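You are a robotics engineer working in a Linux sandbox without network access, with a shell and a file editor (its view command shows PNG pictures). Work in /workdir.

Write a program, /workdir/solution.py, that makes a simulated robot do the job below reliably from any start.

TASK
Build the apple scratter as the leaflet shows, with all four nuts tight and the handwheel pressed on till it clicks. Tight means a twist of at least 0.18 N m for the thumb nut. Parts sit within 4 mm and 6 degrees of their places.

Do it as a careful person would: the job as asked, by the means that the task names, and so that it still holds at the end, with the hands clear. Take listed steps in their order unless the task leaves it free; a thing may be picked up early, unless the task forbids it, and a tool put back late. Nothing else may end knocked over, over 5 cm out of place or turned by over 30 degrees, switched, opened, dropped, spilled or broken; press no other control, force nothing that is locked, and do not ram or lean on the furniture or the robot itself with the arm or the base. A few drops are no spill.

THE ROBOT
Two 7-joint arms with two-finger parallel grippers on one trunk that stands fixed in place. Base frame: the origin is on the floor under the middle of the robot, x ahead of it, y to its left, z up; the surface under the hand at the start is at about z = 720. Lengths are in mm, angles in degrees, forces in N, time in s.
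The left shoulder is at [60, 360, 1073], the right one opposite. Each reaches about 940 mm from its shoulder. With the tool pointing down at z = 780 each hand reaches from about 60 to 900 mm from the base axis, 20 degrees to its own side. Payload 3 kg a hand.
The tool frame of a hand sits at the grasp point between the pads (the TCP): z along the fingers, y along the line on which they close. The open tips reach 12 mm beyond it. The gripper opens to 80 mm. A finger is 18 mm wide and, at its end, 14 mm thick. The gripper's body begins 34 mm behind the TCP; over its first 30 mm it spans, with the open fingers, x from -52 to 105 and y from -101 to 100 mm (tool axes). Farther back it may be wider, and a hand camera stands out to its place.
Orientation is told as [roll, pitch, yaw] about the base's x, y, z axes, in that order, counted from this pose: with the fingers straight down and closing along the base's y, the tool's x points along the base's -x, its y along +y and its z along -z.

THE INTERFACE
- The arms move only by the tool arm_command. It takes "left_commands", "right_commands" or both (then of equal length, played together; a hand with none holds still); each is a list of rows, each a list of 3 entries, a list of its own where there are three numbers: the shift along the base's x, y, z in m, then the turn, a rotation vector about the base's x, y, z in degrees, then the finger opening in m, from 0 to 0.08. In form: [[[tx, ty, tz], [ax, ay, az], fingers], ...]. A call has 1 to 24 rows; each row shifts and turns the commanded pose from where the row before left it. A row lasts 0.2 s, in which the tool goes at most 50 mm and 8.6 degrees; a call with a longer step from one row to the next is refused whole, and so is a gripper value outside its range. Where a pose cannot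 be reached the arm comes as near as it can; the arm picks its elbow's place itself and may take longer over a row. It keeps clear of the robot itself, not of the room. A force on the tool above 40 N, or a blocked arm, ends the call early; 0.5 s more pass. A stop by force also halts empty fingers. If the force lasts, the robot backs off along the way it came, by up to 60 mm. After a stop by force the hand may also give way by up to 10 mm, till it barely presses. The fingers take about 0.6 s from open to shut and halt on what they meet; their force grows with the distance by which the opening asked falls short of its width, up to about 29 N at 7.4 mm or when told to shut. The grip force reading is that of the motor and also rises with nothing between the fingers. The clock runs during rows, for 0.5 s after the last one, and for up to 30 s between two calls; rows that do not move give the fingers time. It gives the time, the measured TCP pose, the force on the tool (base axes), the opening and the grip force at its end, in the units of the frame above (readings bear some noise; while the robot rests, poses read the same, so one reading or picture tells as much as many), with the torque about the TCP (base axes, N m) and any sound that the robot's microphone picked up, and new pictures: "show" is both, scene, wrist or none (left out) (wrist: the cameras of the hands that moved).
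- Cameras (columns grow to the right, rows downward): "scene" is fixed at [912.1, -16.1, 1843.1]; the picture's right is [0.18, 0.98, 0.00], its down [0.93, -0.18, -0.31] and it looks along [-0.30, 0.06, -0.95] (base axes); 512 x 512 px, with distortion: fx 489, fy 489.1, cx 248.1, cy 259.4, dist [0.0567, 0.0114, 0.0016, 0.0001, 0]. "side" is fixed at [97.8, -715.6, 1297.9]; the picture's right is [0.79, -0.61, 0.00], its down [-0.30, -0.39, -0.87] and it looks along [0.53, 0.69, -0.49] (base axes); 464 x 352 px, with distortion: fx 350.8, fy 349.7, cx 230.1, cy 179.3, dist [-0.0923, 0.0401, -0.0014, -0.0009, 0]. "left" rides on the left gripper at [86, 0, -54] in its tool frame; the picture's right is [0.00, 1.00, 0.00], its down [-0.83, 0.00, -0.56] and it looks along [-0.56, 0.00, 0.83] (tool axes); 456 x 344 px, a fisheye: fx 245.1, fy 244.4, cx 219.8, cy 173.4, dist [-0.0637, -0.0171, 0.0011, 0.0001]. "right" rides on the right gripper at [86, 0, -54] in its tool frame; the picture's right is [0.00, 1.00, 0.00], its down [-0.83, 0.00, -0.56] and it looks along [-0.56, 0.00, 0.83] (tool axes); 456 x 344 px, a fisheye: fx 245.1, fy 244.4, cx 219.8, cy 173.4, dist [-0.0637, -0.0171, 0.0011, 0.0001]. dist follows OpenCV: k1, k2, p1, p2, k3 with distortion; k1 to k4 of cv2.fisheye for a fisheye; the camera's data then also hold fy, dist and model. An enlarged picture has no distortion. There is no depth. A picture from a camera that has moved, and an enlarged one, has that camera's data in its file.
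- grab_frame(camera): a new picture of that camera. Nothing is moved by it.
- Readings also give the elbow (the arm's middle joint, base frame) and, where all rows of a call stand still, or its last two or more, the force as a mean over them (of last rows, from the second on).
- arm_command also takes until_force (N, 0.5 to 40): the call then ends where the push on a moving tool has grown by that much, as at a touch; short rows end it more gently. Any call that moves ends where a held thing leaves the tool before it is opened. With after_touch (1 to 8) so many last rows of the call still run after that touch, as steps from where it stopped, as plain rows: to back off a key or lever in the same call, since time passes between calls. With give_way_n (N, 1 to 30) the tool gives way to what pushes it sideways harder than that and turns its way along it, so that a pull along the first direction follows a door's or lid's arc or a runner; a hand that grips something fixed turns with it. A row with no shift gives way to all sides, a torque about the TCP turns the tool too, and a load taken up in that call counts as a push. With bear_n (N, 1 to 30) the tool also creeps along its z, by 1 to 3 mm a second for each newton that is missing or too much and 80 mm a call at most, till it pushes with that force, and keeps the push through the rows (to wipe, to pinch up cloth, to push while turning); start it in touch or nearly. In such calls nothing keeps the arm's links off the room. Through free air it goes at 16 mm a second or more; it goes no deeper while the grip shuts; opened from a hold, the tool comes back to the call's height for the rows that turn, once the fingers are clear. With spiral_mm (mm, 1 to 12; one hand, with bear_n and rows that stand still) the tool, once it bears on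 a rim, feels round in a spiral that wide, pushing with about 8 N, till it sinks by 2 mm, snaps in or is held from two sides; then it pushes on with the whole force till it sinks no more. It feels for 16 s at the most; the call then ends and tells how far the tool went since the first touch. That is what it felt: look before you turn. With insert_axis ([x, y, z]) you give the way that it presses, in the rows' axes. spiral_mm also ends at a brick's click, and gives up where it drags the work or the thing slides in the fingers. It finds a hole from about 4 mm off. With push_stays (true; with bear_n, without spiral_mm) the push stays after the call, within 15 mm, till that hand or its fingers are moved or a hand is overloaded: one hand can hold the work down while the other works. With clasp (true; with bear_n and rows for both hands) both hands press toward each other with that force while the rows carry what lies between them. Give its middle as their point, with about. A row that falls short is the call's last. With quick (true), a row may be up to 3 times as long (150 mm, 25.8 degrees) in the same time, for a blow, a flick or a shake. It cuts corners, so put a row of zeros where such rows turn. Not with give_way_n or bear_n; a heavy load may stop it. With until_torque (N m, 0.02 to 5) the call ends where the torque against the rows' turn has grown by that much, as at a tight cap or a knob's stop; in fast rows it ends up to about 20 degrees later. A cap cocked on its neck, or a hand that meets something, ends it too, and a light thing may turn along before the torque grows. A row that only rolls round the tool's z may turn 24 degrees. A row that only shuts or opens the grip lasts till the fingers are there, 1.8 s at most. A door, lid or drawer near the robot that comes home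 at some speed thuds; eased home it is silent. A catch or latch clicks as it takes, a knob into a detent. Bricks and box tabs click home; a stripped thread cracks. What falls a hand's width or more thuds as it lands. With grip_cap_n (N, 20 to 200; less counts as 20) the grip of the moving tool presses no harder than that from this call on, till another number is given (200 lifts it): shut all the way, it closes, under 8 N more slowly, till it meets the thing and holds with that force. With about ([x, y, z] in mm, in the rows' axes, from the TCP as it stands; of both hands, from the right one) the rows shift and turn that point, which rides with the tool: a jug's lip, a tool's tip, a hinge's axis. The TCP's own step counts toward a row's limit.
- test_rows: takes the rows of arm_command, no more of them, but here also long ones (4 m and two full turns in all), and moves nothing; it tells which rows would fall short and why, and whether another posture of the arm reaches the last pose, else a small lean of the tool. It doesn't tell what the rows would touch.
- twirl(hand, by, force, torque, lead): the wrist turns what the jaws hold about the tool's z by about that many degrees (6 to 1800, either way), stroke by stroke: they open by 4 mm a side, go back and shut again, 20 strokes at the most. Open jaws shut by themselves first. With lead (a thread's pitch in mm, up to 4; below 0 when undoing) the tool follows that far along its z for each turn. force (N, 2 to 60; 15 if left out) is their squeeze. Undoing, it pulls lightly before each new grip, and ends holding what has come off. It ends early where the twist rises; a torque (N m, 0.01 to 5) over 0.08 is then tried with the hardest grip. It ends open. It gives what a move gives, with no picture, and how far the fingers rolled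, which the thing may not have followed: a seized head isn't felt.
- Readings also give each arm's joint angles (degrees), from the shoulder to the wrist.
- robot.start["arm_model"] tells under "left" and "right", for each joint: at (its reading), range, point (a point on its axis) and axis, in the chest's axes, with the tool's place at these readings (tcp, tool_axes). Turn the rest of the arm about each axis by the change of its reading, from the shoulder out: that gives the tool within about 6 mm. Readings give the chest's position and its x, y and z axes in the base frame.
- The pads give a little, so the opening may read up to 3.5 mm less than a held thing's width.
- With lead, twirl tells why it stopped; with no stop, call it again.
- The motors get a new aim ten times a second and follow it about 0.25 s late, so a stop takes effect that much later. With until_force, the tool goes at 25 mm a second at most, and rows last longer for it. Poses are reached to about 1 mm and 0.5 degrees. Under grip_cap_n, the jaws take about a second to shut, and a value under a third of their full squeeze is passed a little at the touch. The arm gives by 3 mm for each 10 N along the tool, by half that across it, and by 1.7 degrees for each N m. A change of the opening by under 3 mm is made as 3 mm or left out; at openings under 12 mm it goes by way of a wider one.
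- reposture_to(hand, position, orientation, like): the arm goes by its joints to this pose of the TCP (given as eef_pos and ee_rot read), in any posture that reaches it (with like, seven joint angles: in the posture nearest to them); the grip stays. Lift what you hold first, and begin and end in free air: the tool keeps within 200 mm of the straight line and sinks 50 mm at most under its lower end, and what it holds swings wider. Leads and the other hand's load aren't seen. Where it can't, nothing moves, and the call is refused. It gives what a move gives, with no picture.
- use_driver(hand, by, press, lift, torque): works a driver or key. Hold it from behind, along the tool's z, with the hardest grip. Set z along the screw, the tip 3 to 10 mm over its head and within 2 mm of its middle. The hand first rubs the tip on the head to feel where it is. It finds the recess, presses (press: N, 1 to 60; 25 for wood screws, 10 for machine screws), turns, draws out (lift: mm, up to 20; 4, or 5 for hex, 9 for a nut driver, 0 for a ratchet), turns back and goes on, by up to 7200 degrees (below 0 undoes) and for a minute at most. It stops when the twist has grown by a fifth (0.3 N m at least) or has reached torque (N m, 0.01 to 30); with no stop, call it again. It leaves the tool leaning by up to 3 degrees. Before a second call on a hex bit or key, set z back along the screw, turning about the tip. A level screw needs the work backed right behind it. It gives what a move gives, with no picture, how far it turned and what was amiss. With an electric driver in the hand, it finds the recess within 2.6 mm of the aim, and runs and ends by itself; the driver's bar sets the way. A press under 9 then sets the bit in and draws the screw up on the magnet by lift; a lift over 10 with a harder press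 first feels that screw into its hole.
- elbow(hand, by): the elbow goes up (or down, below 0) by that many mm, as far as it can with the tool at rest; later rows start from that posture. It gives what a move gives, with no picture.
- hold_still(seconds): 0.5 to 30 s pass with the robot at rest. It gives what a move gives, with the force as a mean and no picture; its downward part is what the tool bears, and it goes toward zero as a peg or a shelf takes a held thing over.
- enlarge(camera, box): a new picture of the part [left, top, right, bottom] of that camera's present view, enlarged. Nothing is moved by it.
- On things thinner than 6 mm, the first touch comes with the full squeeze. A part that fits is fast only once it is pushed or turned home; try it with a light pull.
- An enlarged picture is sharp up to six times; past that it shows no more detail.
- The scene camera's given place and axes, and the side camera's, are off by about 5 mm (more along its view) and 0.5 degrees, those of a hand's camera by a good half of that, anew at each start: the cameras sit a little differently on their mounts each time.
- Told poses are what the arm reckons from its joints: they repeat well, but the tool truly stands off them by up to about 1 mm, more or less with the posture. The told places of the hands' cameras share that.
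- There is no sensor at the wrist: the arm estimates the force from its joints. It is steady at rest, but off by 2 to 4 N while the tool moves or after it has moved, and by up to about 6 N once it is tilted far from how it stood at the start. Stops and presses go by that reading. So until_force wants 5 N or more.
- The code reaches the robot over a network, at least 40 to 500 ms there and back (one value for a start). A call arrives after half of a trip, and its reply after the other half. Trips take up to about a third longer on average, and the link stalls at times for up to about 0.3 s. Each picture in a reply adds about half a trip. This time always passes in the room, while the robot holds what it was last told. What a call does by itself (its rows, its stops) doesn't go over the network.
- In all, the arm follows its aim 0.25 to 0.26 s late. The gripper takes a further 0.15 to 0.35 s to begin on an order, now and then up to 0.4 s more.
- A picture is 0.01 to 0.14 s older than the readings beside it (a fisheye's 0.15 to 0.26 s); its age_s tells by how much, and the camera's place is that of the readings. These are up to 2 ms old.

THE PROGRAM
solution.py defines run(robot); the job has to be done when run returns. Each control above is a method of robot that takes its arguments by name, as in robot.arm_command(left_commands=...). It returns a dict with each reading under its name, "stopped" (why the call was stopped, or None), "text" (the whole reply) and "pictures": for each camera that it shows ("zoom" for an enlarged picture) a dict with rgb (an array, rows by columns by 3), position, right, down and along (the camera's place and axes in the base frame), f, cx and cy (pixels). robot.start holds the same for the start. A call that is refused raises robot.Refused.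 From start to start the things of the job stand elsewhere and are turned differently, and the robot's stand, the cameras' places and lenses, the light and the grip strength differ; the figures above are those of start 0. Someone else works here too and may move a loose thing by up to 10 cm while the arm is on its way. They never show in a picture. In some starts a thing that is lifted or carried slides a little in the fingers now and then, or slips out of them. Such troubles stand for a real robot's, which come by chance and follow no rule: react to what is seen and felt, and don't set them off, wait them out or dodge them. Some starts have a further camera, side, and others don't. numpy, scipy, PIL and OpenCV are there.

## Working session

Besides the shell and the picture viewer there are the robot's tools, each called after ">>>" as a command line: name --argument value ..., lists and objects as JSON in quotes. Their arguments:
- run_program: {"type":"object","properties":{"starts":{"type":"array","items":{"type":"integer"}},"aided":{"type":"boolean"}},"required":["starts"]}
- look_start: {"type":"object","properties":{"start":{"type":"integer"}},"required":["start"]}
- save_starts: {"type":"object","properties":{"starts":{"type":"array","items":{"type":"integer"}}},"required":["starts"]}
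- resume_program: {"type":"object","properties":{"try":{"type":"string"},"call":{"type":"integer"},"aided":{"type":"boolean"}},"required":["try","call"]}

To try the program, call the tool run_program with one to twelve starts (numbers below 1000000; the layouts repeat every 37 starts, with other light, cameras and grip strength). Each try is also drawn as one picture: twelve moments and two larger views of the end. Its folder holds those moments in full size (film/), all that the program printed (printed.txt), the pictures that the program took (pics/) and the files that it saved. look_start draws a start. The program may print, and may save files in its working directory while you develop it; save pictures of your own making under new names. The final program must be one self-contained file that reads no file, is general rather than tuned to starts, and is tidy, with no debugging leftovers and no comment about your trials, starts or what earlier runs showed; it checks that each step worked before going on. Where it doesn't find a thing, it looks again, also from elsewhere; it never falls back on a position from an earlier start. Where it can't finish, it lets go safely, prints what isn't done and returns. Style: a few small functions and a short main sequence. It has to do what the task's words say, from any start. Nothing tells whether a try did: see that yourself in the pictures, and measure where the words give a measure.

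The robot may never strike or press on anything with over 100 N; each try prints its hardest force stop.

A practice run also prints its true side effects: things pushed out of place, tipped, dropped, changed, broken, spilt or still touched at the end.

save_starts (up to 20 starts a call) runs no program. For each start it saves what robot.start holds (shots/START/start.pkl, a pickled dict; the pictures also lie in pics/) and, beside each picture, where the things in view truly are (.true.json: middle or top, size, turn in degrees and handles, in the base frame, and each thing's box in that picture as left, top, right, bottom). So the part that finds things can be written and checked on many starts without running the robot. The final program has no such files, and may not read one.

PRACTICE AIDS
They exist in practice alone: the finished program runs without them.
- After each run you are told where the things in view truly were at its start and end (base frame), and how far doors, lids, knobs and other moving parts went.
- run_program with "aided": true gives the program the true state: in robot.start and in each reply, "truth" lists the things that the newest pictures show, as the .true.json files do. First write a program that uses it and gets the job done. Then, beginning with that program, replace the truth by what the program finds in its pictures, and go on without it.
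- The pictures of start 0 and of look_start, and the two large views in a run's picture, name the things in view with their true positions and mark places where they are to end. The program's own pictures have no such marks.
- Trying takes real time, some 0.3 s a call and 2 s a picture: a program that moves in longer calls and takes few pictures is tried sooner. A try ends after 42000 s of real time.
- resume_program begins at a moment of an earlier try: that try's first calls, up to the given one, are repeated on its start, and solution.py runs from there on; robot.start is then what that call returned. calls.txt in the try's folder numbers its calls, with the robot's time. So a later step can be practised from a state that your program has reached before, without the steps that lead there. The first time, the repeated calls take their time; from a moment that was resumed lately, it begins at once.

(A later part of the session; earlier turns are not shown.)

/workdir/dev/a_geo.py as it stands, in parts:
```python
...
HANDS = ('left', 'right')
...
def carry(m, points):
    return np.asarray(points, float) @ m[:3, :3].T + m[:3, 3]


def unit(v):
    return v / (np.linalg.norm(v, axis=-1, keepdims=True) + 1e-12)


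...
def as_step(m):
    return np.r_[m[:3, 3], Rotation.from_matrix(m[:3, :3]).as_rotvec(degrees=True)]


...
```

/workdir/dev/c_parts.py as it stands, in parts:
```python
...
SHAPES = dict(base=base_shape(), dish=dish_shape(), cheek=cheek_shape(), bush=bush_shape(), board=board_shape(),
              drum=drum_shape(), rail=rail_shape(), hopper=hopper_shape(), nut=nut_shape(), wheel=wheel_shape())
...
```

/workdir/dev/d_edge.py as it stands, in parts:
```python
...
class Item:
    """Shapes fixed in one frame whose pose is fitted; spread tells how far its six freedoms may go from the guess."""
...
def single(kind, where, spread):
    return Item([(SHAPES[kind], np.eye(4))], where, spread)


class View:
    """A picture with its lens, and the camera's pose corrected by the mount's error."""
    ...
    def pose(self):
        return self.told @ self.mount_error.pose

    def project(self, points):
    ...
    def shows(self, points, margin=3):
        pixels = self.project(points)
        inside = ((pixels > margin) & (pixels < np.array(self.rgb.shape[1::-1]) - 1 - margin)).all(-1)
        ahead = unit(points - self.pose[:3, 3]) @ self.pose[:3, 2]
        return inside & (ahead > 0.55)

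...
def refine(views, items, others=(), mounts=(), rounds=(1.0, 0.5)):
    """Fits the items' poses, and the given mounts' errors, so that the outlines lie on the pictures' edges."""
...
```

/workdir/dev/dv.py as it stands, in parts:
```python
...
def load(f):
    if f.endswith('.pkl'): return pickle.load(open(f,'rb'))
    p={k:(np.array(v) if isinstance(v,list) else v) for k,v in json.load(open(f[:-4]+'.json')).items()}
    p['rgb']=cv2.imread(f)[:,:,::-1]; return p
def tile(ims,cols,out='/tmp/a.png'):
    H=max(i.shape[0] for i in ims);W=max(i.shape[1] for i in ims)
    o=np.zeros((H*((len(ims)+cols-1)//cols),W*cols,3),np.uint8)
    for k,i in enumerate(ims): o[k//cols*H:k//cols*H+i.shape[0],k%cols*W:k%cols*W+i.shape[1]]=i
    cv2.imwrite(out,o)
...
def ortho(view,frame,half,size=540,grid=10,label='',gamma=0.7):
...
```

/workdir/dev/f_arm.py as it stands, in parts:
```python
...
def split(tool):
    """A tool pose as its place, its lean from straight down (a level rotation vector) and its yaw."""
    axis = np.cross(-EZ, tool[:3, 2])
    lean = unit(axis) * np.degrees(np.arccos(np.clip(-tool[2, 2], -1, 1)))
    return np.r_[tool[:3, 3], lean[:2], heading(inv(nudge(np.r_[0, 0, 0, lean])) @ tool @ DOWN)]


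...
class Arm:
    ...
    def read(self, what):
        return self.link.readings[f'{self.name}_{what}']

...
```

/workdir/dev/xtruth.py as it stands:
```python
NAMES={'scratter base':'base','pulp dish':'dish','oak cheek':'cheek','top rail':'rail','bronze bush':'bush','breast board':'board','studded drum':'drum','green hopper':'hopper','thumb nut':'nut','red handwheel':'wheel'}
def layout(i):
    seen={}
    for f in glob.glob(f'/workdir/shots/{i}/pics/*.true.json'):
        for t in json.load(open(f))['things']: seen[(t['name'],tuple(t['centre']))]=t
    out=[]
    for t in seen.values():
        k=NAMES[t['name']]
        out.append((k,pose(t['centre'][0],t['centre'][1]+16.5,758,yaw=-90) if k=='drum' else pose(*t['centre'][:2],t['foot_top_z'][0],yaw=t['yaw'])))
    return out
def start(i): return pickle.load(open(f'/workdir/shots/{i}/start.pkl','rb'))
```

```bash
cd /workdir; cat > /tmp/m2.py <<'E'
exec(open('/workdir/dev/dv.py').read())
o=pickle.load(open('/workdir/runs/017_start22/views.pkl','rb'))
print([(v['hand'],v['tag']) for v in o])
tile([v['picture']['rgb'][:,:,::-1] for v in o if v['tag']=='survey']+[v['picture']['rgb'][:,:,::-1] for v in o if v['tag']=='cal'][2:3],3)
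ims=[]
for i in (0,11,16,22):
    for v in pickle.load(open(f'/workdir/runs/017_start{i}/views.pkl','rb')):
        if v['tag'].startswith('plate'):
            im=v['picture']['rgb'][:,:,::-1].copy(); im=cv2.resize(im,None,fx=.6,fy=.6); cv2.putText(im,f"{i} {v['tag']}",(3,14),0,.5,(0,255,255)); ims.append(im)
tile(ims,3,'/tmp/b.png')
print({t['name'] for v in o for t in v['truth']})
E
python3 /tmp/m2.py
```

```text
[('left', 'survey'), ('left', 'survey'), ('left', 'survey'), ('left', 'survey'), ('left', 'plate-1'), ('left', 'plate1'), ('left', 'cal'), ('left', 'cal'), ('left', 'cal'), ('left', 'cal'), ('right', 'survey'), ('right', 'survey'), ('right', 'survey'), ('right', 'survey'), ('right', 'cal'), ('right', 'cal'), ('right', 'cal'), ('right', 'cal')]
{'pulp dish', 'bronze bush', 'breast board', 'oak cheek', 'studded drum', 'green hopper', 'top rail', 'thumb nut', 'scratter base'}
```

View /tmp/a.png

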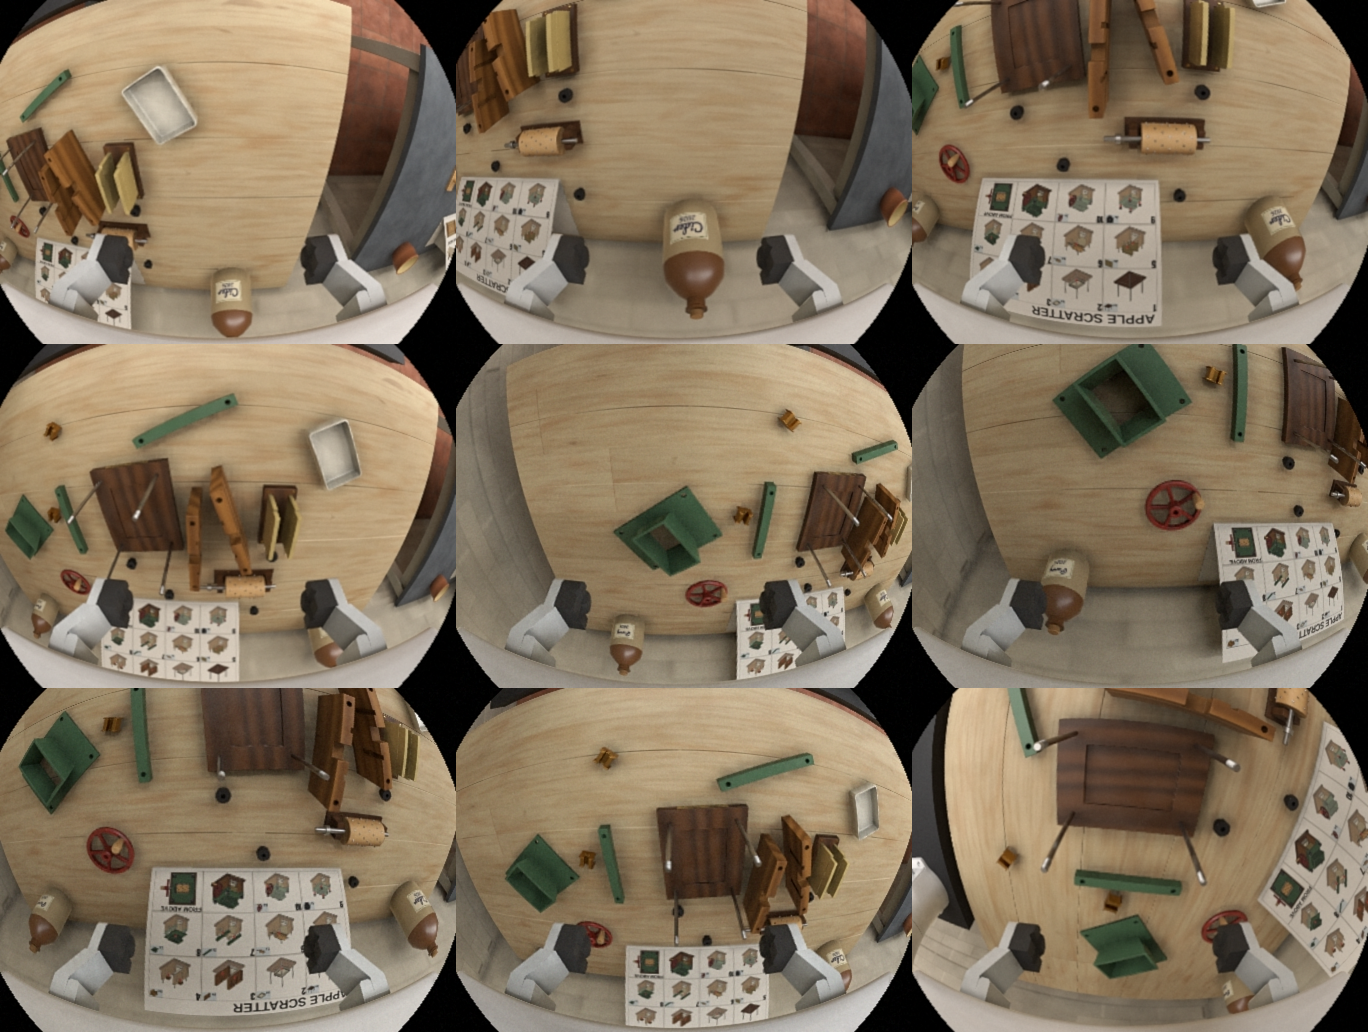

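View /tmp/b.png

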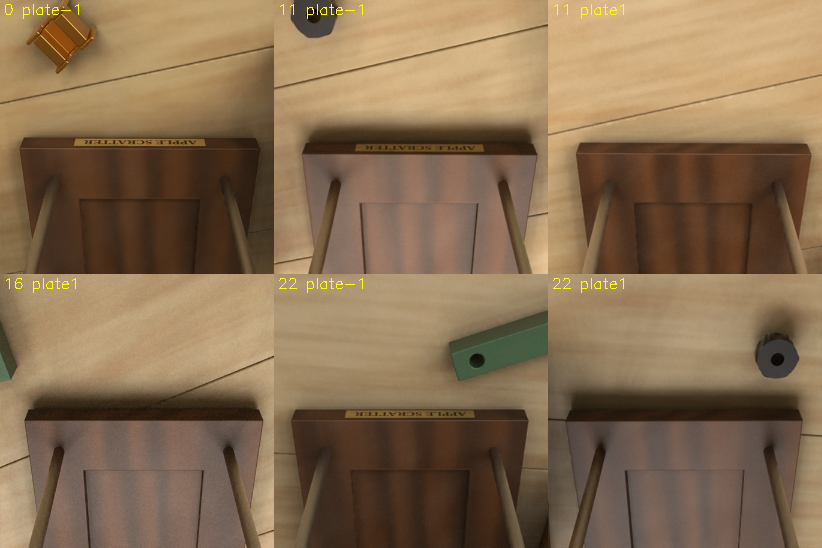

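>>> run_program --starts '[1,2,3,4,5,6,7,9,14,15,26,33]' --aided true

```text
start 1: the program ran to its end; ended at 73 s after 40 calls; force stops 0; side effects: none; picture: runs/018_start1/film.png
truly, at the start (base frame, mm): scratter base middle [550.0, 1.0, 801.0], turned -78.0 degrees; pulp dish middle [655.0, 433.0, 735.0], turned -121.0 degrees; oak cheek middle [555.0, 154.0, 770.0], turned -93.0 degrees; top rail middle [546.0, -150.0, 731.0], turned -90.0 degrees; bronze bush middle [355.0, -71.0, 733.0], turned -122.0 degrees; oak cheek middle [575.0, 206.0, 770.0], turned 92.0 degrees; top rail middle [628.0, -227.0, 731.0], turned -94.0 degrees; bronze bush middle [486.0, -286.0, 733.0], turned -120.0 degrees; breast board middle [550.0, 300.0, 768.0], turned 0.0 degrees; breast board middle [550.0, 260.0, 768.0], turned 0.0 degrees; studded drum middle [741.0, 209.0, 758.0], turned 180.0 degrees; green hopper middle [525.0, -425.0, 751.0], turned 89.0 degrees; thumb nut middle [721.0, -57.0, 731.0], turned -161.0 degrees; thumb nut middle [849.0, 239.0, 731.0], turned -64.0 degrees; thumb nut middle [589.0, -292.0, 731.0], turned -79.0 degrees; thumb nut middle [794.0, -46.0, 731.0], turned -93.0 degrees
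truly, at the end (base frame, mm): scratter base middle [550.0, 1.0, 801.0], turned -78.0 degrees; pulp dish middle [655.0, 433.0, 735.0], turned -121.0 degrees; oak cheek middle [555.0, 154.0, 770.0], turned -93.0 degrees; top rail middle [546.0, -150.0, 731.0], turned -90.0 degrees; bronze bush middle [355.0, -71.0, 733.0], turned -122.0 degrees; oak cheek middle [575.0, 206.0, 770.0], turned 92.0 degrees; top rail middle [628.0, -227.0, 731.0], turned -94.0 degrees; bronze bush middle [486.0, -286.0, 733.0], turned -120.0 degrees; breast board middle [550.0, 300.0, 768.0], turned 0.0 degrees; breast board middle [550.0, 260.0, 768.0], turned 0.0 degrees; studded drum middle [741.0, 209.0, 758.0], turned 180.0 degrees; green hopper middle [525.0, -425.0, 751.0], turned 89.0 degrees; thumb nut middle [721.0, -57.0, 731.0], turned -161.0 degrees; thumb nut middle [849.0, 239.0, 731.0], turned -64.0 degrees; thumb nut middle [589.0, -292.0, 731.0], turned -79.0 degrees; thumb nut middle [794.0, -46.0, 731.0], turned -93.0 degrees

start 2: the program ran to its end; ended at 78 s after 40 calls; force stops 0; side effects: none; picture: runs/018_start2/film.png
truly, at the start (base frame, mm): scratter base middle [517.0, 21.0, 801.0], turned -95.0 degrees; pulp dish middle [468.0, 455.0, 735.0], turned -83.0 degrees; oak cheek middle [559.0, 154.0, 770.0], turned -90.0 degrees; top rail middle [568.0, -203.0, 731.0], turned -64.0 degrees; bronze bush middle [492.0, -286.0, 733.0], turned -104.0 degrees; oak cheek middle [575.0, 200.0, 770.0], turned 88.0 degrees; top rail middle [370.0, -251.0, 731.0], turned 165.0 degrees; bronze bush middle [523.0, -108.0, 733.0], turned -20.0 degrees; breast board middle [550.0, 300.0, 768.0], turned 0.0 degrees; breast board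 middle [550.0, 260.0, 768.0], turned 0.0 degrees; studded drum middle [741.0, 209.0, 758.0], turned 180.0 degrees; green hopper middle [613.0, -434.0, 751.0], turned -12.0 degrees; thumb nut middle [718.0, -159.0, 731.0], turned 180.0 degrees; thumb nut middle [659.0, 289.0, 731.0], turned 56.0 degrees; thumb nut middle [736.0, 13.0, 731.0], turned -16.0 degrees; thumb nut middle [754.0, -71.0, 731.0], turned 29.0 degrees
truly, at the end (base frame, mm): scratter base middle [517.0, 21.0, 801.0], turned -95.0 degrees; pulp dish middle [468.0, 455.0, 735.0], turned -83.0 degrees; oak cheek middle [559.0, 154.0, 770.0], turned -90.0 degrees; top rail middle [568.0, -203.0, 731.0], turned -64.0 degrees; bronze bush middle [492.0, -286.0, 733.0], turned -104.0 degrees; oak cheek middle [575.0, 200.0, 770.0], turned 88.0 degrees; top rail middle [370.0, -251.0, 731.0], turned 165.0 degrees; bronze bush middle [523.0, -108.0, 733.0], turned -20.0 degrees; breast board middle [550.0, 300.0, 768.0], turned 0.0 degrees; breast board middle [550.0, 260.0, 768.0], turned 0.0 degrees; studded drum middle [741.0, 209.0, 758.0], turned 180.0 degrees; green hopper middle [613.0, -434.0, 751.0], turned -12.0 degrees; thumb nut middle [718.0, -159.0, 731.0], turned 180.0 degrees; thumb nut middle [659.0, 289.0, 731.0], turned 56.0 degrees; thumb nut middle [736.0, 13.0, 731.0], turned -16.0 degrees; thumb nut middle [754.0, -71.0, 731.0], turned 29.0 degrees

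start 3: the program ran to its end; ended at 60 s after 36 calls; force stops 0; side effects: none; picture: runs/018_start3/film.png
truly, at the start (base frame, mm): scratter base middle [621.0, 11.0, 801.0], turned -92.0 degrees; pulp dish middle [541.0, 424.0, 735.0], turned -109.0 degrees; oak cheek middle [611.0, 141.0, 770.0], turned -90.0 degrees; top rail middle [711.0, -124.0, 731.0], turned -96.0 degrees; bronze bush middle [427.0, -306.0, 733.0], turned -82.0 degrees; oak cheek middle [611.0, 201.0, 770.0], turned 86.0 degrees; top rail middle [601.0, -179.0, 731.0], turned -88.0 degrees; bronze bush middle [445.0, 29.0, 733.0], turned 105.0 degrees; breast board middle [600.0, 300.0, 768.0], turned 0.0 degrees; breast board middle [600.0, 260.0, 768.0], turned 0.0 degrees; studded drum middle [791.0, 209.0, 758.0], turned 180.0 degrees; green hopper middle [611.0, -373.0, 751.0], turned -83.0 degrees; thumb nut middle [847.0, -44.0, 731.0], turned -20.0 degrees; thumb nut middle [829.0, 31.0, 731.0], turned -49.0 degrees; thumb nut middle [793.0, -70.0, 731.0], turned -105.0 degrees; thumb nut middle [607.0, -251.0, 731.0], turned 137.0 degrees
truly, at the end (base frame, mm): scratter base middle [621.0, 11.0, 801.0], turned -92.0 degrees; pulp dish middle [541.0, 424.0, 735.0], turned -109.0 degrees; oak cheek middle [611.0, 141.0, 770.0], turned -90.0 degrees; top rail middle [711.0, -124.0, 731.0], turned -96.0 degrees; bronze bush middle [427.0, -306.0, 733.0], turned -82.0 degrees; oak cheek middle [611.0, 201.0, 770.0], turned 86.0 degrees; top rail middle [601.0, -179.0, 731.0], turned -88.0 degrees; bronze bush middle [445.0, 29.0, 733.0], turned 105.0 degrees; breast board middle [600.0, 300.0, 768.0], turned 0.0 degrees; breast board middle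 [600.0, 260.0, 768.0], turned 0.0 degrees; studded drum middle [791.0, 209.0, 758.0], turned 180.0 degrees; green hopper middle [611.0, -373.0, 751.0], turned -83.0 degrees; thumb nut middle [847.0, -44.0, 731.0], turned -20.0 degrees; thumb nut middle [829.0, 31.0, 731.0], turned -49.0 degrees; thumb nut middle [793.0, -70.0, 731.0], turned -105.0 degrees; thumb nut middle [607.0, -251.0, 731.0], turned 137.0 degrees

start 4: the program crashed; ended at 0 s after 1 calls; force stops 0; side effects: none; picture: runs/018_start4/film.png
truly, at the start (base frame, mm): scratter base middle [632.0, 49.0, 801.0], turned -92.0 degrees; pulp dish middle [502.0, 472.0, 735.0], turned 122.0 degrees; oak cheek middle [538.0, 188.0, 770.0], turned -93.0 degrees; top rail middle [624.0, -121.0, 731.0], turned -60.0 degrees; bronze bush middle [784.0, -352.0, 733.0], turned 145.0 degrees; oak cheek middle [573.0, 251.0, 770.0], turned 81.0 degrees; top rail middle [376.0, 60.0, 731.0], turned -48.0 degrees; bronze bush middle [482.0, -308.0, 733.0], turned 69.0 degrees; breast board middle [600.0, 350.0, 768.0], turned 0.0 degrees; breast board middle [600.0, 310.0, 768.0], turned 0.0 degrees; studded drum middle [791.0, 259.0, 758.0], turned 180.0 degrees; green hopper middle [654.0, -301.0, 751.0], turned -2.0 degrees; thumb nut middle [833.0, -97.0, 731.0], turned -113.0 degrees; thumb nut middle [707.0, 259.0, 731.0], turned 69.0 degrees; thumb nut middle [826.0, -9.0, 731.0], turned -155.0 degrees; thumb nut middle [792.0, 66.0, 731.0], turned 15.0 degrees
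truly, at the end (base frame, mm): scratter base middle [632.0, 49.0, 801.0], turned -92.0 degrees; pulp dish middle [502.0, 472.0, 735.0], turned 122.0 degrees; oak cheek middle [538.0, 188.0, 770.0], turned -93.0 degrees; top rail middle [624.0, -121.0, 731.0], turned -60.0 degrees; bronze bush middle [784.0, -352.0, 733.0], turned 145.0 degrees; oak cheek middle [573.0, 251.0, 770.0], turned 81.0 degrees; top rail middle [376.0, 60.0, 731.0], turned -48.0 degrees; bronze bush middle [482.0, -308.0, 733.0], turned 69.0 degrees; breast board middle [600.0, 350.0, 768.0], turned 0.0 degrees; breast board middle [600.0, 310.0, 768.0], turned 0.0 degrees; studded drum middle [791.0, 259.0, 758.0], turned 180.0 degrees; green hopper middle [654.0, -301.0, 751.0], turned -2.0 degrees; thumb nut middle [833.0, -97.0, 731.0], turned -113.0 degrees; thumb nut middle [707.0, 259.0, 731.0], turned 69.0 degrees; thumb nut middle [826.0, -9.0, 731.0], turned -155.0 degrees; thumb nut middle [792.0, 66.0, 731.0], turned 15.0 degrees
Traceback (most recent call last):
  File "solution.py", line 617, in run
    R.go(pose(400,-480,1080)@DOWN)
    ~~~~^^^^^^^^^^^^^^^^^^^^^^^^^^
  File "solution.py", line 544, in go
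    return self.send(poses[1:] + poses[-1:] * rest, **options)
           ~~~~~~~~~^^^^^^^^^^^^^^^^^^^^^^^^^^^^^^^^^^^^^^^^^^
  File "solution.py", line 535, in send
    reply = self.link.call('arm_command', **{self.name + '_commands': rows[first:first + 24]}, **options)
  File "solution.py", line 597, in _logged
    r=_call(self,name,**a)
  File "solution.py", line 489, in call
    reply = getattr(self.robot, name)(**arguments)
Refused: 0.08009999999999999 is not a number from 0 to 0.08

start 5: the program ran to its end; ended at 59 s after 36 calls; force stops 0; side effects: none; picture: runs/018_start5/film.png
truly, at the start (base frame, mm): scratter base middle [616.0, 113.0, 801.0], turned -99.0 degrees; pulp dish middle [587.0, 561.0, 735.0], turned 24.0 degrees; oak cheek middle [632.0, 247.0, 770.0], turned -83.0 degrees; top rail middle [415.0, -243.0, 731.0], turned 53.0 degrees; bronze bush middle [454.0, 55.0, 733.0], turned 47.0 degrees; oak cheek middle [618.0, 306.0, 770.0], turned 85.0 degrees; top rail middle [576.0, -106.0, 731.0], turned -79.0 degrees; bronze bush middle [787.0, 7.0, 733.0], turned 14.0 degrees; breast board middle [600.0, 400.0, 768.0], turned 0.0 degrees; breast board middle [600.0, 360.0, 768.0], turned 0.0 degrees; studded drum middle [791.0, 309.0, 758.0], turned 180.0 degrees; green hopper middle [624.0, -274.0, 751.0], turned -7.0 degrees; thumb nut middle [760.0, -65.0, 731.0], turned -65.0 degrees; thumb nut middle [848.0, 174.0, 731.0], turned -126.0 degrees; thumb nut middle [617.0, -42.0, 731.0], turned 49.0 degrees; thumb nut middle [865.0, -53.0, 731.0], turned 63.0 degrees
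truly, at the end (base frame, mm): scratter base middle [616.0, 113.0, 801.0], turned -99.0 degrees; pulp dish middle [587.0, 561.0, 735.0], turned 24.0 degrees; oak cheek middle [632.0, 247.0, 770.0], turned -83.0 degrees; top rail middle [415.0, -243.0, 731.0], turned 53.0 degrees; bronze bush middle [454.0, 55.0, 733.0], turned 47.0 degrees; oak cheek middle [618.0, 306.0, 770.0], turned 85.0 degrees; top rail middle [576.0, -106.0, 731.0], turned -79.0 degrees; bronze bush middle [787.0, 7.0, 733.0], turned 14.0 degrees; breast board middle [600.0, 400.0, 768.0], turned 0.0 degrees; breast board middle [600.0, 360.0, 768.0], turned 0.0 degrees; studded drum middle [791.0, 309.0, 758.0], turned 180.0 degrees; green hopper middle [624.0, -274.0, 751.0], turned -7.0 degrees; thumb nut middle [760.0, -65.0, 731.0], turned -65.0 degrees; thumb nut middle [848.0, 174.0, 731.0], turned -126.0 degrees; thumb nut middle [617.0, -42.0, 731.0], turned 49.0 degrees; thumb nut middle [865.0, -53.0, 731.0], turned 63.0 degrees

start 6: the program ran to its end; ended at 76 s after 36 calls; force stops 0; side effects: none; picture: runs/018_start6/film.png
truly, at the start (base frame, mm): scratter base middle [590.0, -46.0, 801.0], turned -87.0 degrees; pulp dish middle [645.0, 421.0, 735.0], turned 141.0 degrees; oak cheek middle [513.0, 86.0, 770.0], turned -89.0 degrees; top rail middle [550.0, -205.0, 731.0], turned -87.0 degrees; bronze bush middle [428.0, -317.0, 733.0], turned -20.0 degrees; oak cheek middle [571.0, 167.0, 770.0], turned 89.0 degrees; top rail middle [791.0, -59.0, 731.0], turned -2.0 degrees; bronze bush middle [444.0, -453.0, 733.0], turned -46.0 degrees; breast board middle [550.0, 250.0, 768.0], turned 0.0 degrees; breast board middle [550.0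, 210.0, 768.0], turned 0.0 degrees; studded drum middle [741.0, 159.0, 758.0], turned 180.0 degrees; green hopper middle [585.0, -378.0, 751.0], turned 5.0 degrees; thumb nut middle [807.0, 151.0, 731.0], turned 71.0 degrees; thumb nut middle [642.0, 89.0, 731.0], turned 79.0 degrees; thumb nut middle [770.0, -203.0, 731.0], turned 102.0 degrees; thumb nut middle [399.0, -63.0, 731.0], turned -39.0 degrees
truly, at the end (base frame, mm): scratter base middle [590.0, -46.0, 801.0], turned -87.0 degrees; pulp dish middle [645.0, 421.0, 735.0], turned 141.0 degrees; oak cheek middle [513.0, 86.0, 770.0], turned -89.0 degrees; top rail middle [550.0, -205.0, 731.0], turned -87.0 degrees; bronze bush middle [428.0, -317.0, 733.0], turned -20.0 degrees; oak cheek middle [571.0, 167.0, 770.0], turned 89.0 degrees; top rail middle [791.0, -59.0, 731.0], turned -2.0 degrees; bronze bush middle [444.0, -453.0, 733.0], turned -46.0 degrees; breast board middle [550.0, 250.0, 768.0], turned 0.0 degrees; breast board middle [550.0, 210.0, 768.0], turned 0.0 degrees; studded drum middle [741.0, 159.0, 758.0], turned 180.0 degrees; green hopper middle [585.0, -378.0, 751.0], turned 5.0 degrees; thumb nut middle [807.0, 151.0, 731.0], turned 71.0 degrees; thumb nut middle [642.0, 89.0, 731.0], turned 79.0 degrees; thumb nut middle [770.0, -203.0, 731.0], turned 102.0 degrees; thumb nut middle [399.0, -63.0, 731.0], turned -39.0 degrees

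start 7: the program ran to its end; ended at 70 s after 36 calls; force stops 0; side effects: none; picture: runs/018_start7/film.png
truly, at the start (base frame, mm): scratter base middle [629.0, 19.0, 801.0], turned -87.0 degrees; pulp dish middle [753.0, 399.0, 735.0], turned 126.0 degrees; oak cheek middle [613.0, 153.0, 770.0], turned -88.0 degrees; top rail middle [439.0, 35.0, 731.0], turned 170.0 degrees; bronze bush middle [463.0, -246.0, 733.0], turned -6.0 degrees; oak cheek middle [638.0, 202.0, 770.0], turned 91.0 degrees; top rail middle [579.0, -193.0, 731.0], turned -6.0 degrees; bronze bush middle [819.0, -34.0, 733.0], turned 168.0 degrees; breast board middle [600.0, 300.0, 768.0], turned 0.0 degrees; breast board middle [600.0, 260.0, 768.0], turned 0.0 degrees; studded drum middle [791.0, 209.0, 758.0], turned 180.0 degrees; green hopper middle [654.0, -443.0, 751.0], turned -170.0 degrees; thumb nut middle [796.0, 40.0, 731.0], turned -12.0 degrees; thumb nut middle [794.0, -91.0, 731.0], turned 17.0 degrees; thumb nut middle [520.0, -126.0, 731.0], turned 99.0 degrees; thumb nut middle [523.0, -352.0, 731.0], turned 161.0 degrees
truly, at the end (base frame, mm): scratter base middle [629.0, 19.0, 801.0], turned -87.0 degrees; pulp dish middle [753.0, 399.0, 735.0], turned 126.0 degrees; oak cheek middle [613.0, 153.0, 770.0], turned -88.0 degrees; top rail middle [439.0, 35.0, 731.0], turned 170.0 degrees; bronze bush middle [463.0, -246.0, 733.0], turned -6.0 degrees; oak cheek middle [638.0, 202.0, 770.0], turned 91.0 degrees; top rail middle [579.0, -193.0, 731.0], turned -6.0 degrees; bronze bush middle [819.0, -34.0, 733.0], turned 168.0 degrees; breast board middle [600.0, 300.0, 768.0], turned 0.0 degrees; breast board middle [600.0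, 260.0, 768.0], turned 0.0 degrees; studded drum middle [791.0, 209.0, 758.0], turned 180.0 degrees; green hopper middle [654.0, -443.0, 751.0], turned -170.0 degrees; thumb nut middle [796.0, 40.0, 731.0], turned -12.0 degrees; thumb nut middle [794.0, -91.0, 731.0], turned 17.0 degrees; thumb nut middle [520.0, -126.0, 731.0], turned 99.0 degrees; thumb nut middle [523.0, -352.0, 731.0], turned 161.0 degrees

start 9: the program ran to its end; ended at 62 s after 36 calls; force stops 0; side effects: none; picture: runs/018_start9/film.png
truly, at the start (base frame, mm): scratter base middle [577.0, 115.0, 801.0], turned -91.0 degrees; pulp dish middle [383.0, 473.0, 735.0], turned 180.0 degrees; oak cheek middle [593.0, 242.0, 770.0], turned -94.0 degrees; top rail middle [687.0, -31.0, 731.0], turned -105.0 degrees; bronze bush middle [406.0, 187.0, 733.0], turned -85.0 degrees; oak cheek middle [571.0, 294.0, 770.0], turned 94.0 degrees; top rail middle [469.0, -189.0, 731.0], turned -163.0 degrees; bronze bush middle [626.0, -175.0, 733.0], turned -129.0 degrees; breast board middle [550.0, 400.0, 768.0], turned 0.0 degrees; breast board middle [550.0, 360.0, 768.0], turned 0.0 degrees; studded drum middle [741.0, 309.0, 758.0], turned 180.0 degrees; green hopper middle [659.0, -365.0, 751.0], turned 89.0 degrees; thumb nut middle [720.0, -123.0, 731.0], turned 144.0 degrees; thumb nut middle [804.0, 174.0, 731.0], turned -118.0 degrees; thumb nut middle [543.0, -95.0, 731.0], turned 131.0 degrees; thumb nut middle [555.0, -23.0, 731.0], turned 75.0 degrees
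truly, at the end (base frame, mm): scratter base middle [577.0, 115.0, 801.0], turned -91.0 degrees; pulp dish middle [383.0, 473.0, 735.0], turned 180.0 degrees; oak cheek middle [593.0, 242.0, 770.0], turned -94.0 degrees; top rail middle [687.0, -31.0, 731.0], turned -105.0 degrees; bronze bush middle [406.0, 187.0, 733.0], turned -85.0 degrees; oak cheek middle [571.0, 294.0, 770.0], turned 94.0 degrees; top rail middle [469.0, -189.0, 731.0], turned -163.0 degrees; bronze bush middle [626.0, -175.0, 733.0], turned -129.0 degrees; breast board middle [550.0, 400.0, 768.0], turned 0.0 degrees; breast board middle [550.0, 360.0, 768.0], turned 0.0 degrees; studded drum middle [741.0, 309.0, 758.0], turned 180.0 degrees; green hopper middle [659.0, -365.0, 751.0], turned 89.0 degrees; thumb nut middle [720.0, -123.0, 731.0], turned 144.0 degrees; thumb nut middle [804.0, 174.0, 731.0], turned -118.0 degrees; thumb nut middle [543.0, -95.0, 731.0], turned 131.0 degrees; thumb nut middle [555.0, -23.0, 731.0], turned 75.0 degrees

start 14: the program ran to its end; ended at 59 s after 36 calls; force stops 0; side effects: none; picture: runs/018_start14/film.png
truly, at the start (base frame, mm): scratter base middle [597.0, 52.0, 801.0], turned -88.0 degrees; pulp dish middle [642.0, 506.0, 735.0], turned 4.0 degrees; oak cheek middle [612.0, 203.0, 770.0], turned -89.0 degrees; top rail middle [686.0, -73.0, 731.0], turned -82.0 degrees; bronze bush middle [455.0, -237.0, 733.0], turned 40.0 degrees; oak cheek middle [675.0, 250.0, 770.0], turned 88.0 degrees; top rail middle [502.0, -142.0, 731.0], turned 88.0 degrees; bronze bush middle [850.0, -262.0, 733.0], turned 178.0 degrees; breast board middle [650.0, 350.0, 768.0], turned 0.0 degrees; breast board middle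 [650.0, 310.0, 768.0], turned 0.0 degrees; studded drum middle [841.0, 259.0, 758.0], turned 180.0 degrees; green hopper middle [663.0, -282.0, 751.0], turned -1.0 degrees; thumb nut middle [743.0, 15.0, 731.0], turned 17.0 degrees; thumb nut middle [770.0, 335.0, 731.0], turned -46.0 degrees; thumb nut middle [812.0, 18.0, 731.0], turned -150.0 degrees; thumb nut middle [864.0, -139.0, 731.0], turned 75.0 degrees
truly, at the end (base frame, mm): scratter base middle [597.0, 52.0, 801.0], turned -88.0 degrees; pulp dish middle [642.0, 506.0, 735.0], turned 4.0 degrees; oak cheek middle [612.0, 203.0, 770.0], turned -89.0 degrees; top rail middle [686.0, -73.0, 731.0], turned -82.0 degrees; bronze bush middle [455.0, -237.0, 733.0], turned 40.0 degrees; oak cheek middle [675.0, 250.0, 770.0], turned 88.0 degrees; top rail middle [502.0, -142.0, 731.0], turned 88.0 degrees; bronze bush middle [850.0, -262.0, 733.0], turned 178.0 degrees; breast board middle [650.0, 350.0, 768.0], turned 0.0 degrees; breast board middle [650.0, 310.0, 768.0], turned 0.0 degrees; studded drum middle [841.0, 259.0, 758.0], turned 180.0 degrees; green hopper middle [663.0, -282.0, 751.0], turned -1.0 degrees; thumb nut middle [743.0, 15.0, 731.0], turned 17.0 degrees; thumb nut middle [770.0, 335.0, 731.0], turned -46.0 degrees; thumb nut middle [812.0, 18.0, 731.0], turned -150.0 degrees; thumb nut middle [864.0, -139.0, 731.0], turned 75.0 degrees

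start 15: the program crashed; ended at 0 s after 1 calls; force stops 0; side effects: none; picture: runs/018_start15/film.png
truly, at the start (base frame, mm): scratter base middle [667.0, 72.0, 801.0], turned -94.0 degrees; pulp dish middle [524.0, 436.0, 735.0], turned 93.0 degrees; oak cheek middle [655.0, 199.0, 770.0], turned -95.0 degrees; top rail middle [711.0, -63.0, 731.0], turned -87.0 degrees; bronze bush middle [448.0, 2.0, 733.0], turned -166.0 degrees; oak cheek middle [645.0, 255.0, 770.0], turned 90.0 degrees; top rail middle [507.0, -203.0, 731.0], turned 148.0 degrees; bronze bush middle [465.0, -70.0, 733.0], turned -34.0 degrees; breast board middle [650.0, 350.0, 768.0], turned 0.0 degrees; breast board middle [650.0, 310.0, 768.0], turned 0.0 degrees; studded drum middle [841.0, 259.0, 758.0], turned 180.0 degrees; green hopper middle [686.0, -286.0, 751.0], turned -20.0 degrees; thumb nut middle [874.0, 43.0, 731.0], turned -82.0 degrees; thumb nut middle [796.0, -111.0, 731.0], turned -164.0 degrees; thumb nut middle [729.0, -134.0, 731.0], turned -44.0 degrees; thumb nut middle [819.0, -177.0, 731.0], turned -91.0 degrees
truly, at the end (base frame, mm): scratter base middle [667.0, 72.0, 801.0], turned -94.0 degrees; pulp dish middle [524.0, 436.0, 735.0], turned 93.0 degrees; oak cheek middle [655.0, 199.0, 770.0], turned -95.0 degrees; top rail middle [711.0, -63.0, 731.0], turned -87.0 degrees; bronze bush middle [448.0, 2.0, 733.0], turned -166.0 degrees; oak cheek middle [645.0, 255.0, 770.0], turned 90.0 degrees; top rail middle [507.0, -203.0, 731.0], turned 148.0 degrees; bronze bush middle [465.0, -70.0, 733.0], turned -34.0 degrees; breast board middle [650.0, 350.0, 768.0], turned 0.0 degrees; breast board middle [650.0, 310.0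, 768.0], turned 0.0 degrees; studded drum middle [841.0, 259.0, 758.0], turned 180.0 degrees; green hopper middle [686.0, -286.0, 751.0], turned -20.0 degrees; thumb nut middle [874.0, 43.0, 731.0], turned -82.0 degrees; thumb nut middle [796.0, -111.0, 731.0], turned -164.0 degrees; thumb nut middle [729.0, -134.0, 731.0], turned -44.0 degrees; thumb nut middle [819.0, -177.0, 731.0], turned -91.0 degrees
Traceback (most recent call last):
  File "solution.py", line 617, in run
    R.go(pose(400,-480,1080)@DOWN)
    ~~~~^^^^^^^^^^^^^^^^^^^^^^^^^^
  File "solution.py", line 544, in go
    return self.send(poses[1:] + poses[-1:] * rest, **options)
           ~~~~~~~~~^^^^^^^^^^^^^^^^^^^^^^^^^^^^^^^^^^^^^^^^^^
  File "solution.py", line 535, in send
    reply = self.link.call('arm_command', **{self.name + '_commands': rows[first:first + 24]}, **options)
  File "solution.py", line 597, in _logged
    r=_call(self,name,**a)
  File "solution.py", line 489, in call
    reply = getattr(self.robot, name)(**arguments)
Refused: 0.08009999999999999 is not a number from 0 to 0.08

start 26: the program ran to its end; ended at 73 s after 36 calls; force stops 0; side effects: none; picture: runs/018_start26/film.png
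truly, at the start (base frame, mm): scratter base middle [683.0, -38.0, 801.0], turned -91.0 degrees; pulp dish middle [401.0, 179.0, 735.0], turned 74.0 degrees; oak cheek middle [593.0, 86.0, 770.0], turned -97.0 degrees; top rail middle [704.0, -164.0, 731.0], turned 88.0 degrees; bronze bush middle [797.0, -229.0, 733.0], turned -161.0 degrees; oak cheek middle [648.0, 164.0, 770.0], turned 92.0 degrees; top rail middle [528.0, -183.0, 731.0], turned 178.0 degrees; bronze bush middle [465.0, -457.0, 733.0], turned -134.0 degrees; breast board middle [650.0, 250.0, 768.0], turned 0.0 degrees; breast board middle [650.0, 210.0, 768.0], turned 0.0 degrees; studded drum middle [841.0, 159.0, 758.0], turned 180.0 degrees; green hopper middle [692.0, -376.0, 751.0], turned 14.0 degrees; thumb nut middle [834.0, -25.0, 731.0], turned 92.0 degrees; thumb nut middle [829.0, -163.0, 731.0], turned -3.0 degrees; thumb nut middle [914.0, 249.0, 731.0], turned 76.0 degrees; thumb nut middle [520.0, 25.0, 731.0], turned -68.0 degrees
truly, at the end (base frame, mm): scratter base middle [683.0, -38.0, 801.0], turned -91.0 degrees; pulp dish middle [401.0, 179.0, 735.0], turned 74.0 degrees; oak cheek middle [593.0, 86.0, 770.0], turned -97.0 degrees; top rail middle [704.0, -164.0, 731.0], turned 88.0 degrees; bronze bush middle [797.0, -229.0, 733.0], turned -161.0 degrees; oak cheek middle [648.0, 164.0, 770.0], turned 92.0 degrees; top rail middle [528.0, -183.0, 731.0], turned 178.0 degrees; bronze bush middle [465.0, -457.0, 733.0], turned -134.0 degrees; breast board middle [650.0, 250.0, 768.0], turned 0.0 degrees; breast board middle [650.0, 210.0, 768.0], turned 0.0 degrees; studded drum middle [841.0, 159.0, 758.0], turned 180.0 degrees; green hopper middle [692.0,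 -376.0, 751.0], turned 14.0 degrees; thumb nut middle [834.0, -25.0, 731.0], turned 92.0 degrees; thumb nut middle [829.0, -163.0, 731.0], turned -3.0 degrees; thumb nut middle [914.0, 249.0, 731.0], turned 76.0 degrees; thumb nut middle [520.0, 25.0, 731.0], turned -68.0 degrees

start 33: the program ran to its end; ended at 69 s after 36 calls; force stops 0; side effects: none; picture: runs/018_start33/film.png
truly, at the start (base frame, mm): scratter base middle [686.0, -37.0, 801.0], turned -89.0 degrees; pulp dish middle [576.0, 363.0, 735.0], turned 76.0 degrees; oak cheek middle [679.0, 79.0, 770.0], turned -90.0 degrees; top rail middle [513.0, 42.0, 731.0], turned -171.0 degrees; bronze bush middle [603.0, -392.0, 733.0], turned 138.0 degrees; oak cheek middle [695.0, 132.0, 770.0], turned 85.0 degrees; top rail middle [464.0, -237.0, 731.0], turned -46.0 degrees; bronze bush middle [533.0, -456.0, 733.0], turned 172.0 degrees; breast board middle [650.0, 250.0, 768.0], turned 0.0 degrees; breast board middle [650.0, 210.0, 768.0], turned 0.0 degrees; studded drum middle [841.0, 159.0, 758.0], turned 180.0 degrees; green hopper middle [764.0, -393.0, 751.0], turned 2.0 degrees; thumb nut middle [813.0, -151.0, 731.0], turned -176.0 degrees; thumb nut middle [838.0, -15.0, 731.0], turned 28.0 degrees; thumb nut middle [867.0, -84.0, 731.0], turned -1.0 degrees; thumb nut middle [819.0, -220.0, 731.0], turned -91.0 degrees
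truly, at the end (base frame, mm): scratter base middle [686.0, -37.0, 801.0], turned -89.0 degrees; pulp dish middle [576.0, 363.0, 735.0], turned 76.0 degrees; oak cheek middle [679.0, 79.0, 770.0], turned -90.0 degrees; top rail middle [513.0, 42.0, 731.0], turned -171.0 degrees; bronze bush middle [603.0, -392.0, 733.0], turned 138.0 degrees; oak cheek middle [695.0, 132.0, 770.0], turned 85.0 degrees; top rail middle [464.0, -237.0, 731.0], turned -46.0 degrees; bronze bush middle [533.0, -456.0, 733.0], turned 172.0 degrees; breast board middle [650.0, 250.0, 768.0], turned 0.0 degrees; breast board middle [650.0, 210.0, 768.0], turned 0.0 degrees; studded drum middle [841.0, 159.0, 758.0], turned 180.0 degrees; green hopper middle [764.0, -393.0, 751.0], turned 2.0 degrees; thumb nut middle [813.0, -151.0, 731.0], turned -176.0 degrees; thumb nut middle [838.0, -15.0, 731.0], turned 28.0 degrees; thumb nut middle [867.0, -84.0, 731.0], turned -1.0 degrees; thumb nut middle [819.0, -220.0, 731.0], turned -91.0 degrees
```

```bash
cd /workdir; cat >> dev/xtruth.py <<'E'
SURVEYED=sorted(int(f.split('start')[1].split('/')[0]) for f in glob.glob('/workdir/runs/01[78]_start*/views.pkl'))
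def survey(i,calibrated=True):
    o=pickle.load(open(glob.glob(f'/workdir/runs/01[78]_start{i}/views.pkl')[0],'rb'))
    mounts={h:Item([],np.eye(4),(3,3,3,.4,.4,.4)) for h in HANDS}
    views=[View(v['picture'],mounts[v['hand']],v['gap']) for v in o]
    for v,r in zip(views,o): v.tag,v.hand=r['tag'],r['hand']
    if calibrated:
        lay=layout(i); b=single('base',[m for k,m in lay if k=='base'][0],(3,3,0,0,0,3))
        refine([v for v in views if v.tag=='cal'],[b],[(SHAPES[k],m) for k,m in lay if k=='cheek'],list(mounts.values()),rounds=(5,4,3,2,1.5,1,.7))
    return views,mounts
E
cat > /tmp/m3.py <<'E'
exec(open('/workdir/dev/dv.py').read()); exec(open('/workdir/dev/xtruth.py').read())
views,mounts=survey(22)
for m in mounts.values(): print(as_step(m.pose))
def ray(v,px):
    from scipy.optimize import least_squares
    f=lambda a: v.project(carry(v.pose,[[a[0]*300,a[1]*300,300]]))[0].astype(float)-px
    a=least_squares(f,[0,0],diff_step=1e-2,x_scale=1).x
    from scipy.optimize import minimize
    a=minimize(lambda a:(f(a)**2).sum(),[(px[0]-220)/245,(px[1]-173)/245],method='Nelder-Mead').x
    return v.pose[:3,3],unit(v.pose[:3,:3]@np.r_[a,1])
def tri(*obs):
    A=np.zeros((3,3));b=np.zeros(3)
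    for v,px in obs:
        o,d=ray(v,np.array(px,float)); P=np.eye(3)-np.outer(d,d); A+=P;b+=P@o
    return np.linalg.solve(A,b)
s=[v for v in views if v.tag=='survey']
# montage coordinates -> picture coordinates
print('bottom left ',tri((s[2],(1160-912,180)),(s[6],(342,869-688)),(s[3],(239,602-344))))
print('bottom right',tri((s[2],(977-912,180)),(s[6],(152,868-688)),(s[5],(1214-912,524-344))))
print('top left',tri((s[2],(1162-912,327)),(s[3],(237,683-344)),(s[7],(767-456,1020-688))))
print('top right',tri((s[6],(145,1009-688)),(s[5],(1223-912,661-344)),(s[7],(625-456,1024-688))))
print('jug top',tri((s[1],(696-456,318)),(s[0],(233,336)),(s[2],(1299-912,290))),'jug foot',tri((s[1],(692-456,200)),(s[0],(233,268))))
ims=[]
for z in (728,736,744,752):
    ims.append(ortho(s[2],pose(741,159,z,yaw=-90),100,330,label=f'z={z}'))
for z in (728,736,744,752):
    ims.append(ortho(s[1],pose(741,159,z,yaw=-90),100,330,label=f'z={z}'))
for z in (720,728,736,744):
    ims.append(ortho(s[3],pose(550,230,z,yaw=-90),100,330,label=f'z={z}'))
tile(ims,4)
E
python3 /tmp/m3.py; ls runs/01[0-5]_start1/*.png | grep -iE "drum|board" | head -20
```

```text
[ 1.21  0.06  0.08 -0.49  0.28  0.27]
[-0.05  0.    0.99 -0.31  0.25  0.11]
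bottom left  [852.41 171.69 728.24]
bottom right [ 842.7  -252.34  739.95]
top left [1012.45  169.95  954.98]
top right [ 995.94 -253.24  968.  ]
jug top [961.87 469.82 969.74] jug foot [913.36 472.84 720.93]
```

View /tmp/a.png

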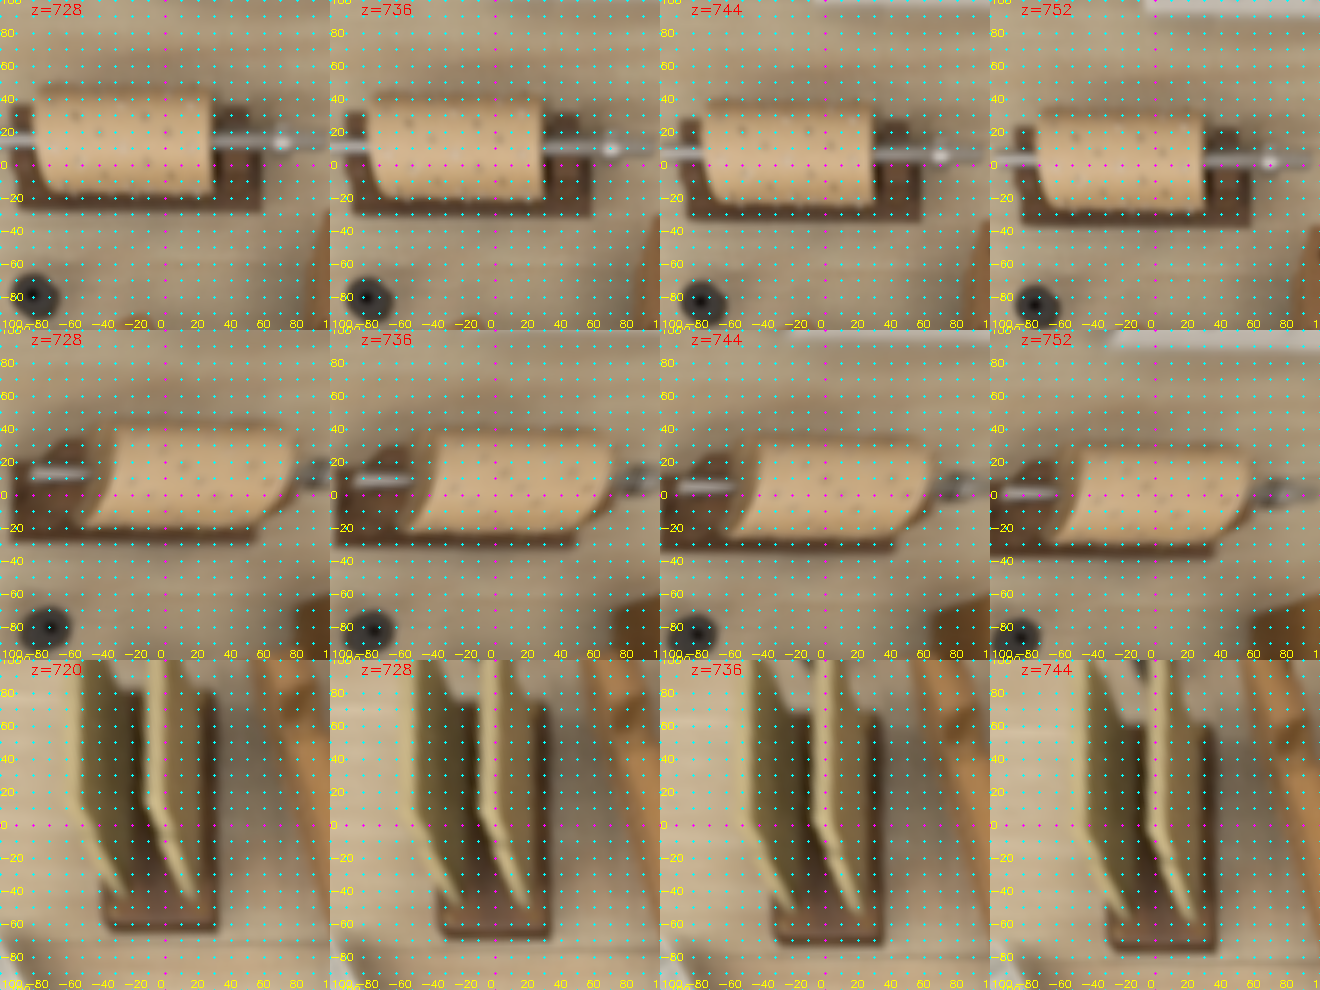

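```bash
cd /workdir; ls runs/016_start1/pics runs/012_start1 runs/011_start1 | head -70; cat > /tmp/m4.py <<'E'
exec(open('/workdir/dev/dv.py').read())
fs=sorted(glob.glob('/workdir/runs/01[0-6]_start1/pics/*_left.png')+glob.glob('/workdir/runs/01[0-6]_start1/pics/*_right.png'))
c=[]
for f in fs:
    v=View(load(f))
    if v.shows(np.array([[550,280,730.],[741,225,740]]),30).all(): c.append((np.linalg.norm(v.pose[:3,3]-[640,250,730]),f))
c.sort(); print(c[:8])
tile([cv2.resize(cv2.imread(f),None,fx=1.4,fy=1.4) for _,f in c[:4]],2)
E
python3 /tmp/m4.py
```

```text
runs/011_start1:
calls.txt
d001_nut.png
d002_held.png
d003_held.png
d004_aim.png
d005_aim.png
d006_held.png
d007_tw.png
film
film.png
pics
printed.txt
solution.py
state_366.pkl
state_368.pkl
state_371.pkl

runs/012_start1:
calls.txt
d001_nut.png
d002_held.png
d003_held.png
d004_aim.png
d005_aim.png
d006_held.png
d007_tw.png
d008_tw.png
film
film.png
pics
printed.txt
solution.py
state_366.pkl
state_368.pkl
state_372.pkl

runs/016_start1/pics:
509_side.json
509_side.png
522_zoom.json
522_zoom.png
523_side.json
523_side.png
527_right.json
527_right.png
530_zoom.json
530_zoom.png
[(np.float64(465.4186287633962), '/workdir/runs/010_start1/pics/365_right.png'), (np.float64(478.79219918457324), '/workdir/runs/015_start1/pics/499_right.png'), (np.float64(482.76261247118134), '/workdir/runs/015_start1/pics/496_right.png'), (np.float64(503.7329252689365), '/workdir/runs/012_start1/pics/415_right.png'), (np.float64(503.7329252689365), '/workdir/runs/012_start1/pics/416_right.png'), (np.float64(506.4005233014674), '/workdir/runs/016_start1/pics/527_right.png'), (np.float64(509.1855752080964), '/workdir/runs/015_start1/pics/490_right.png')]
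```

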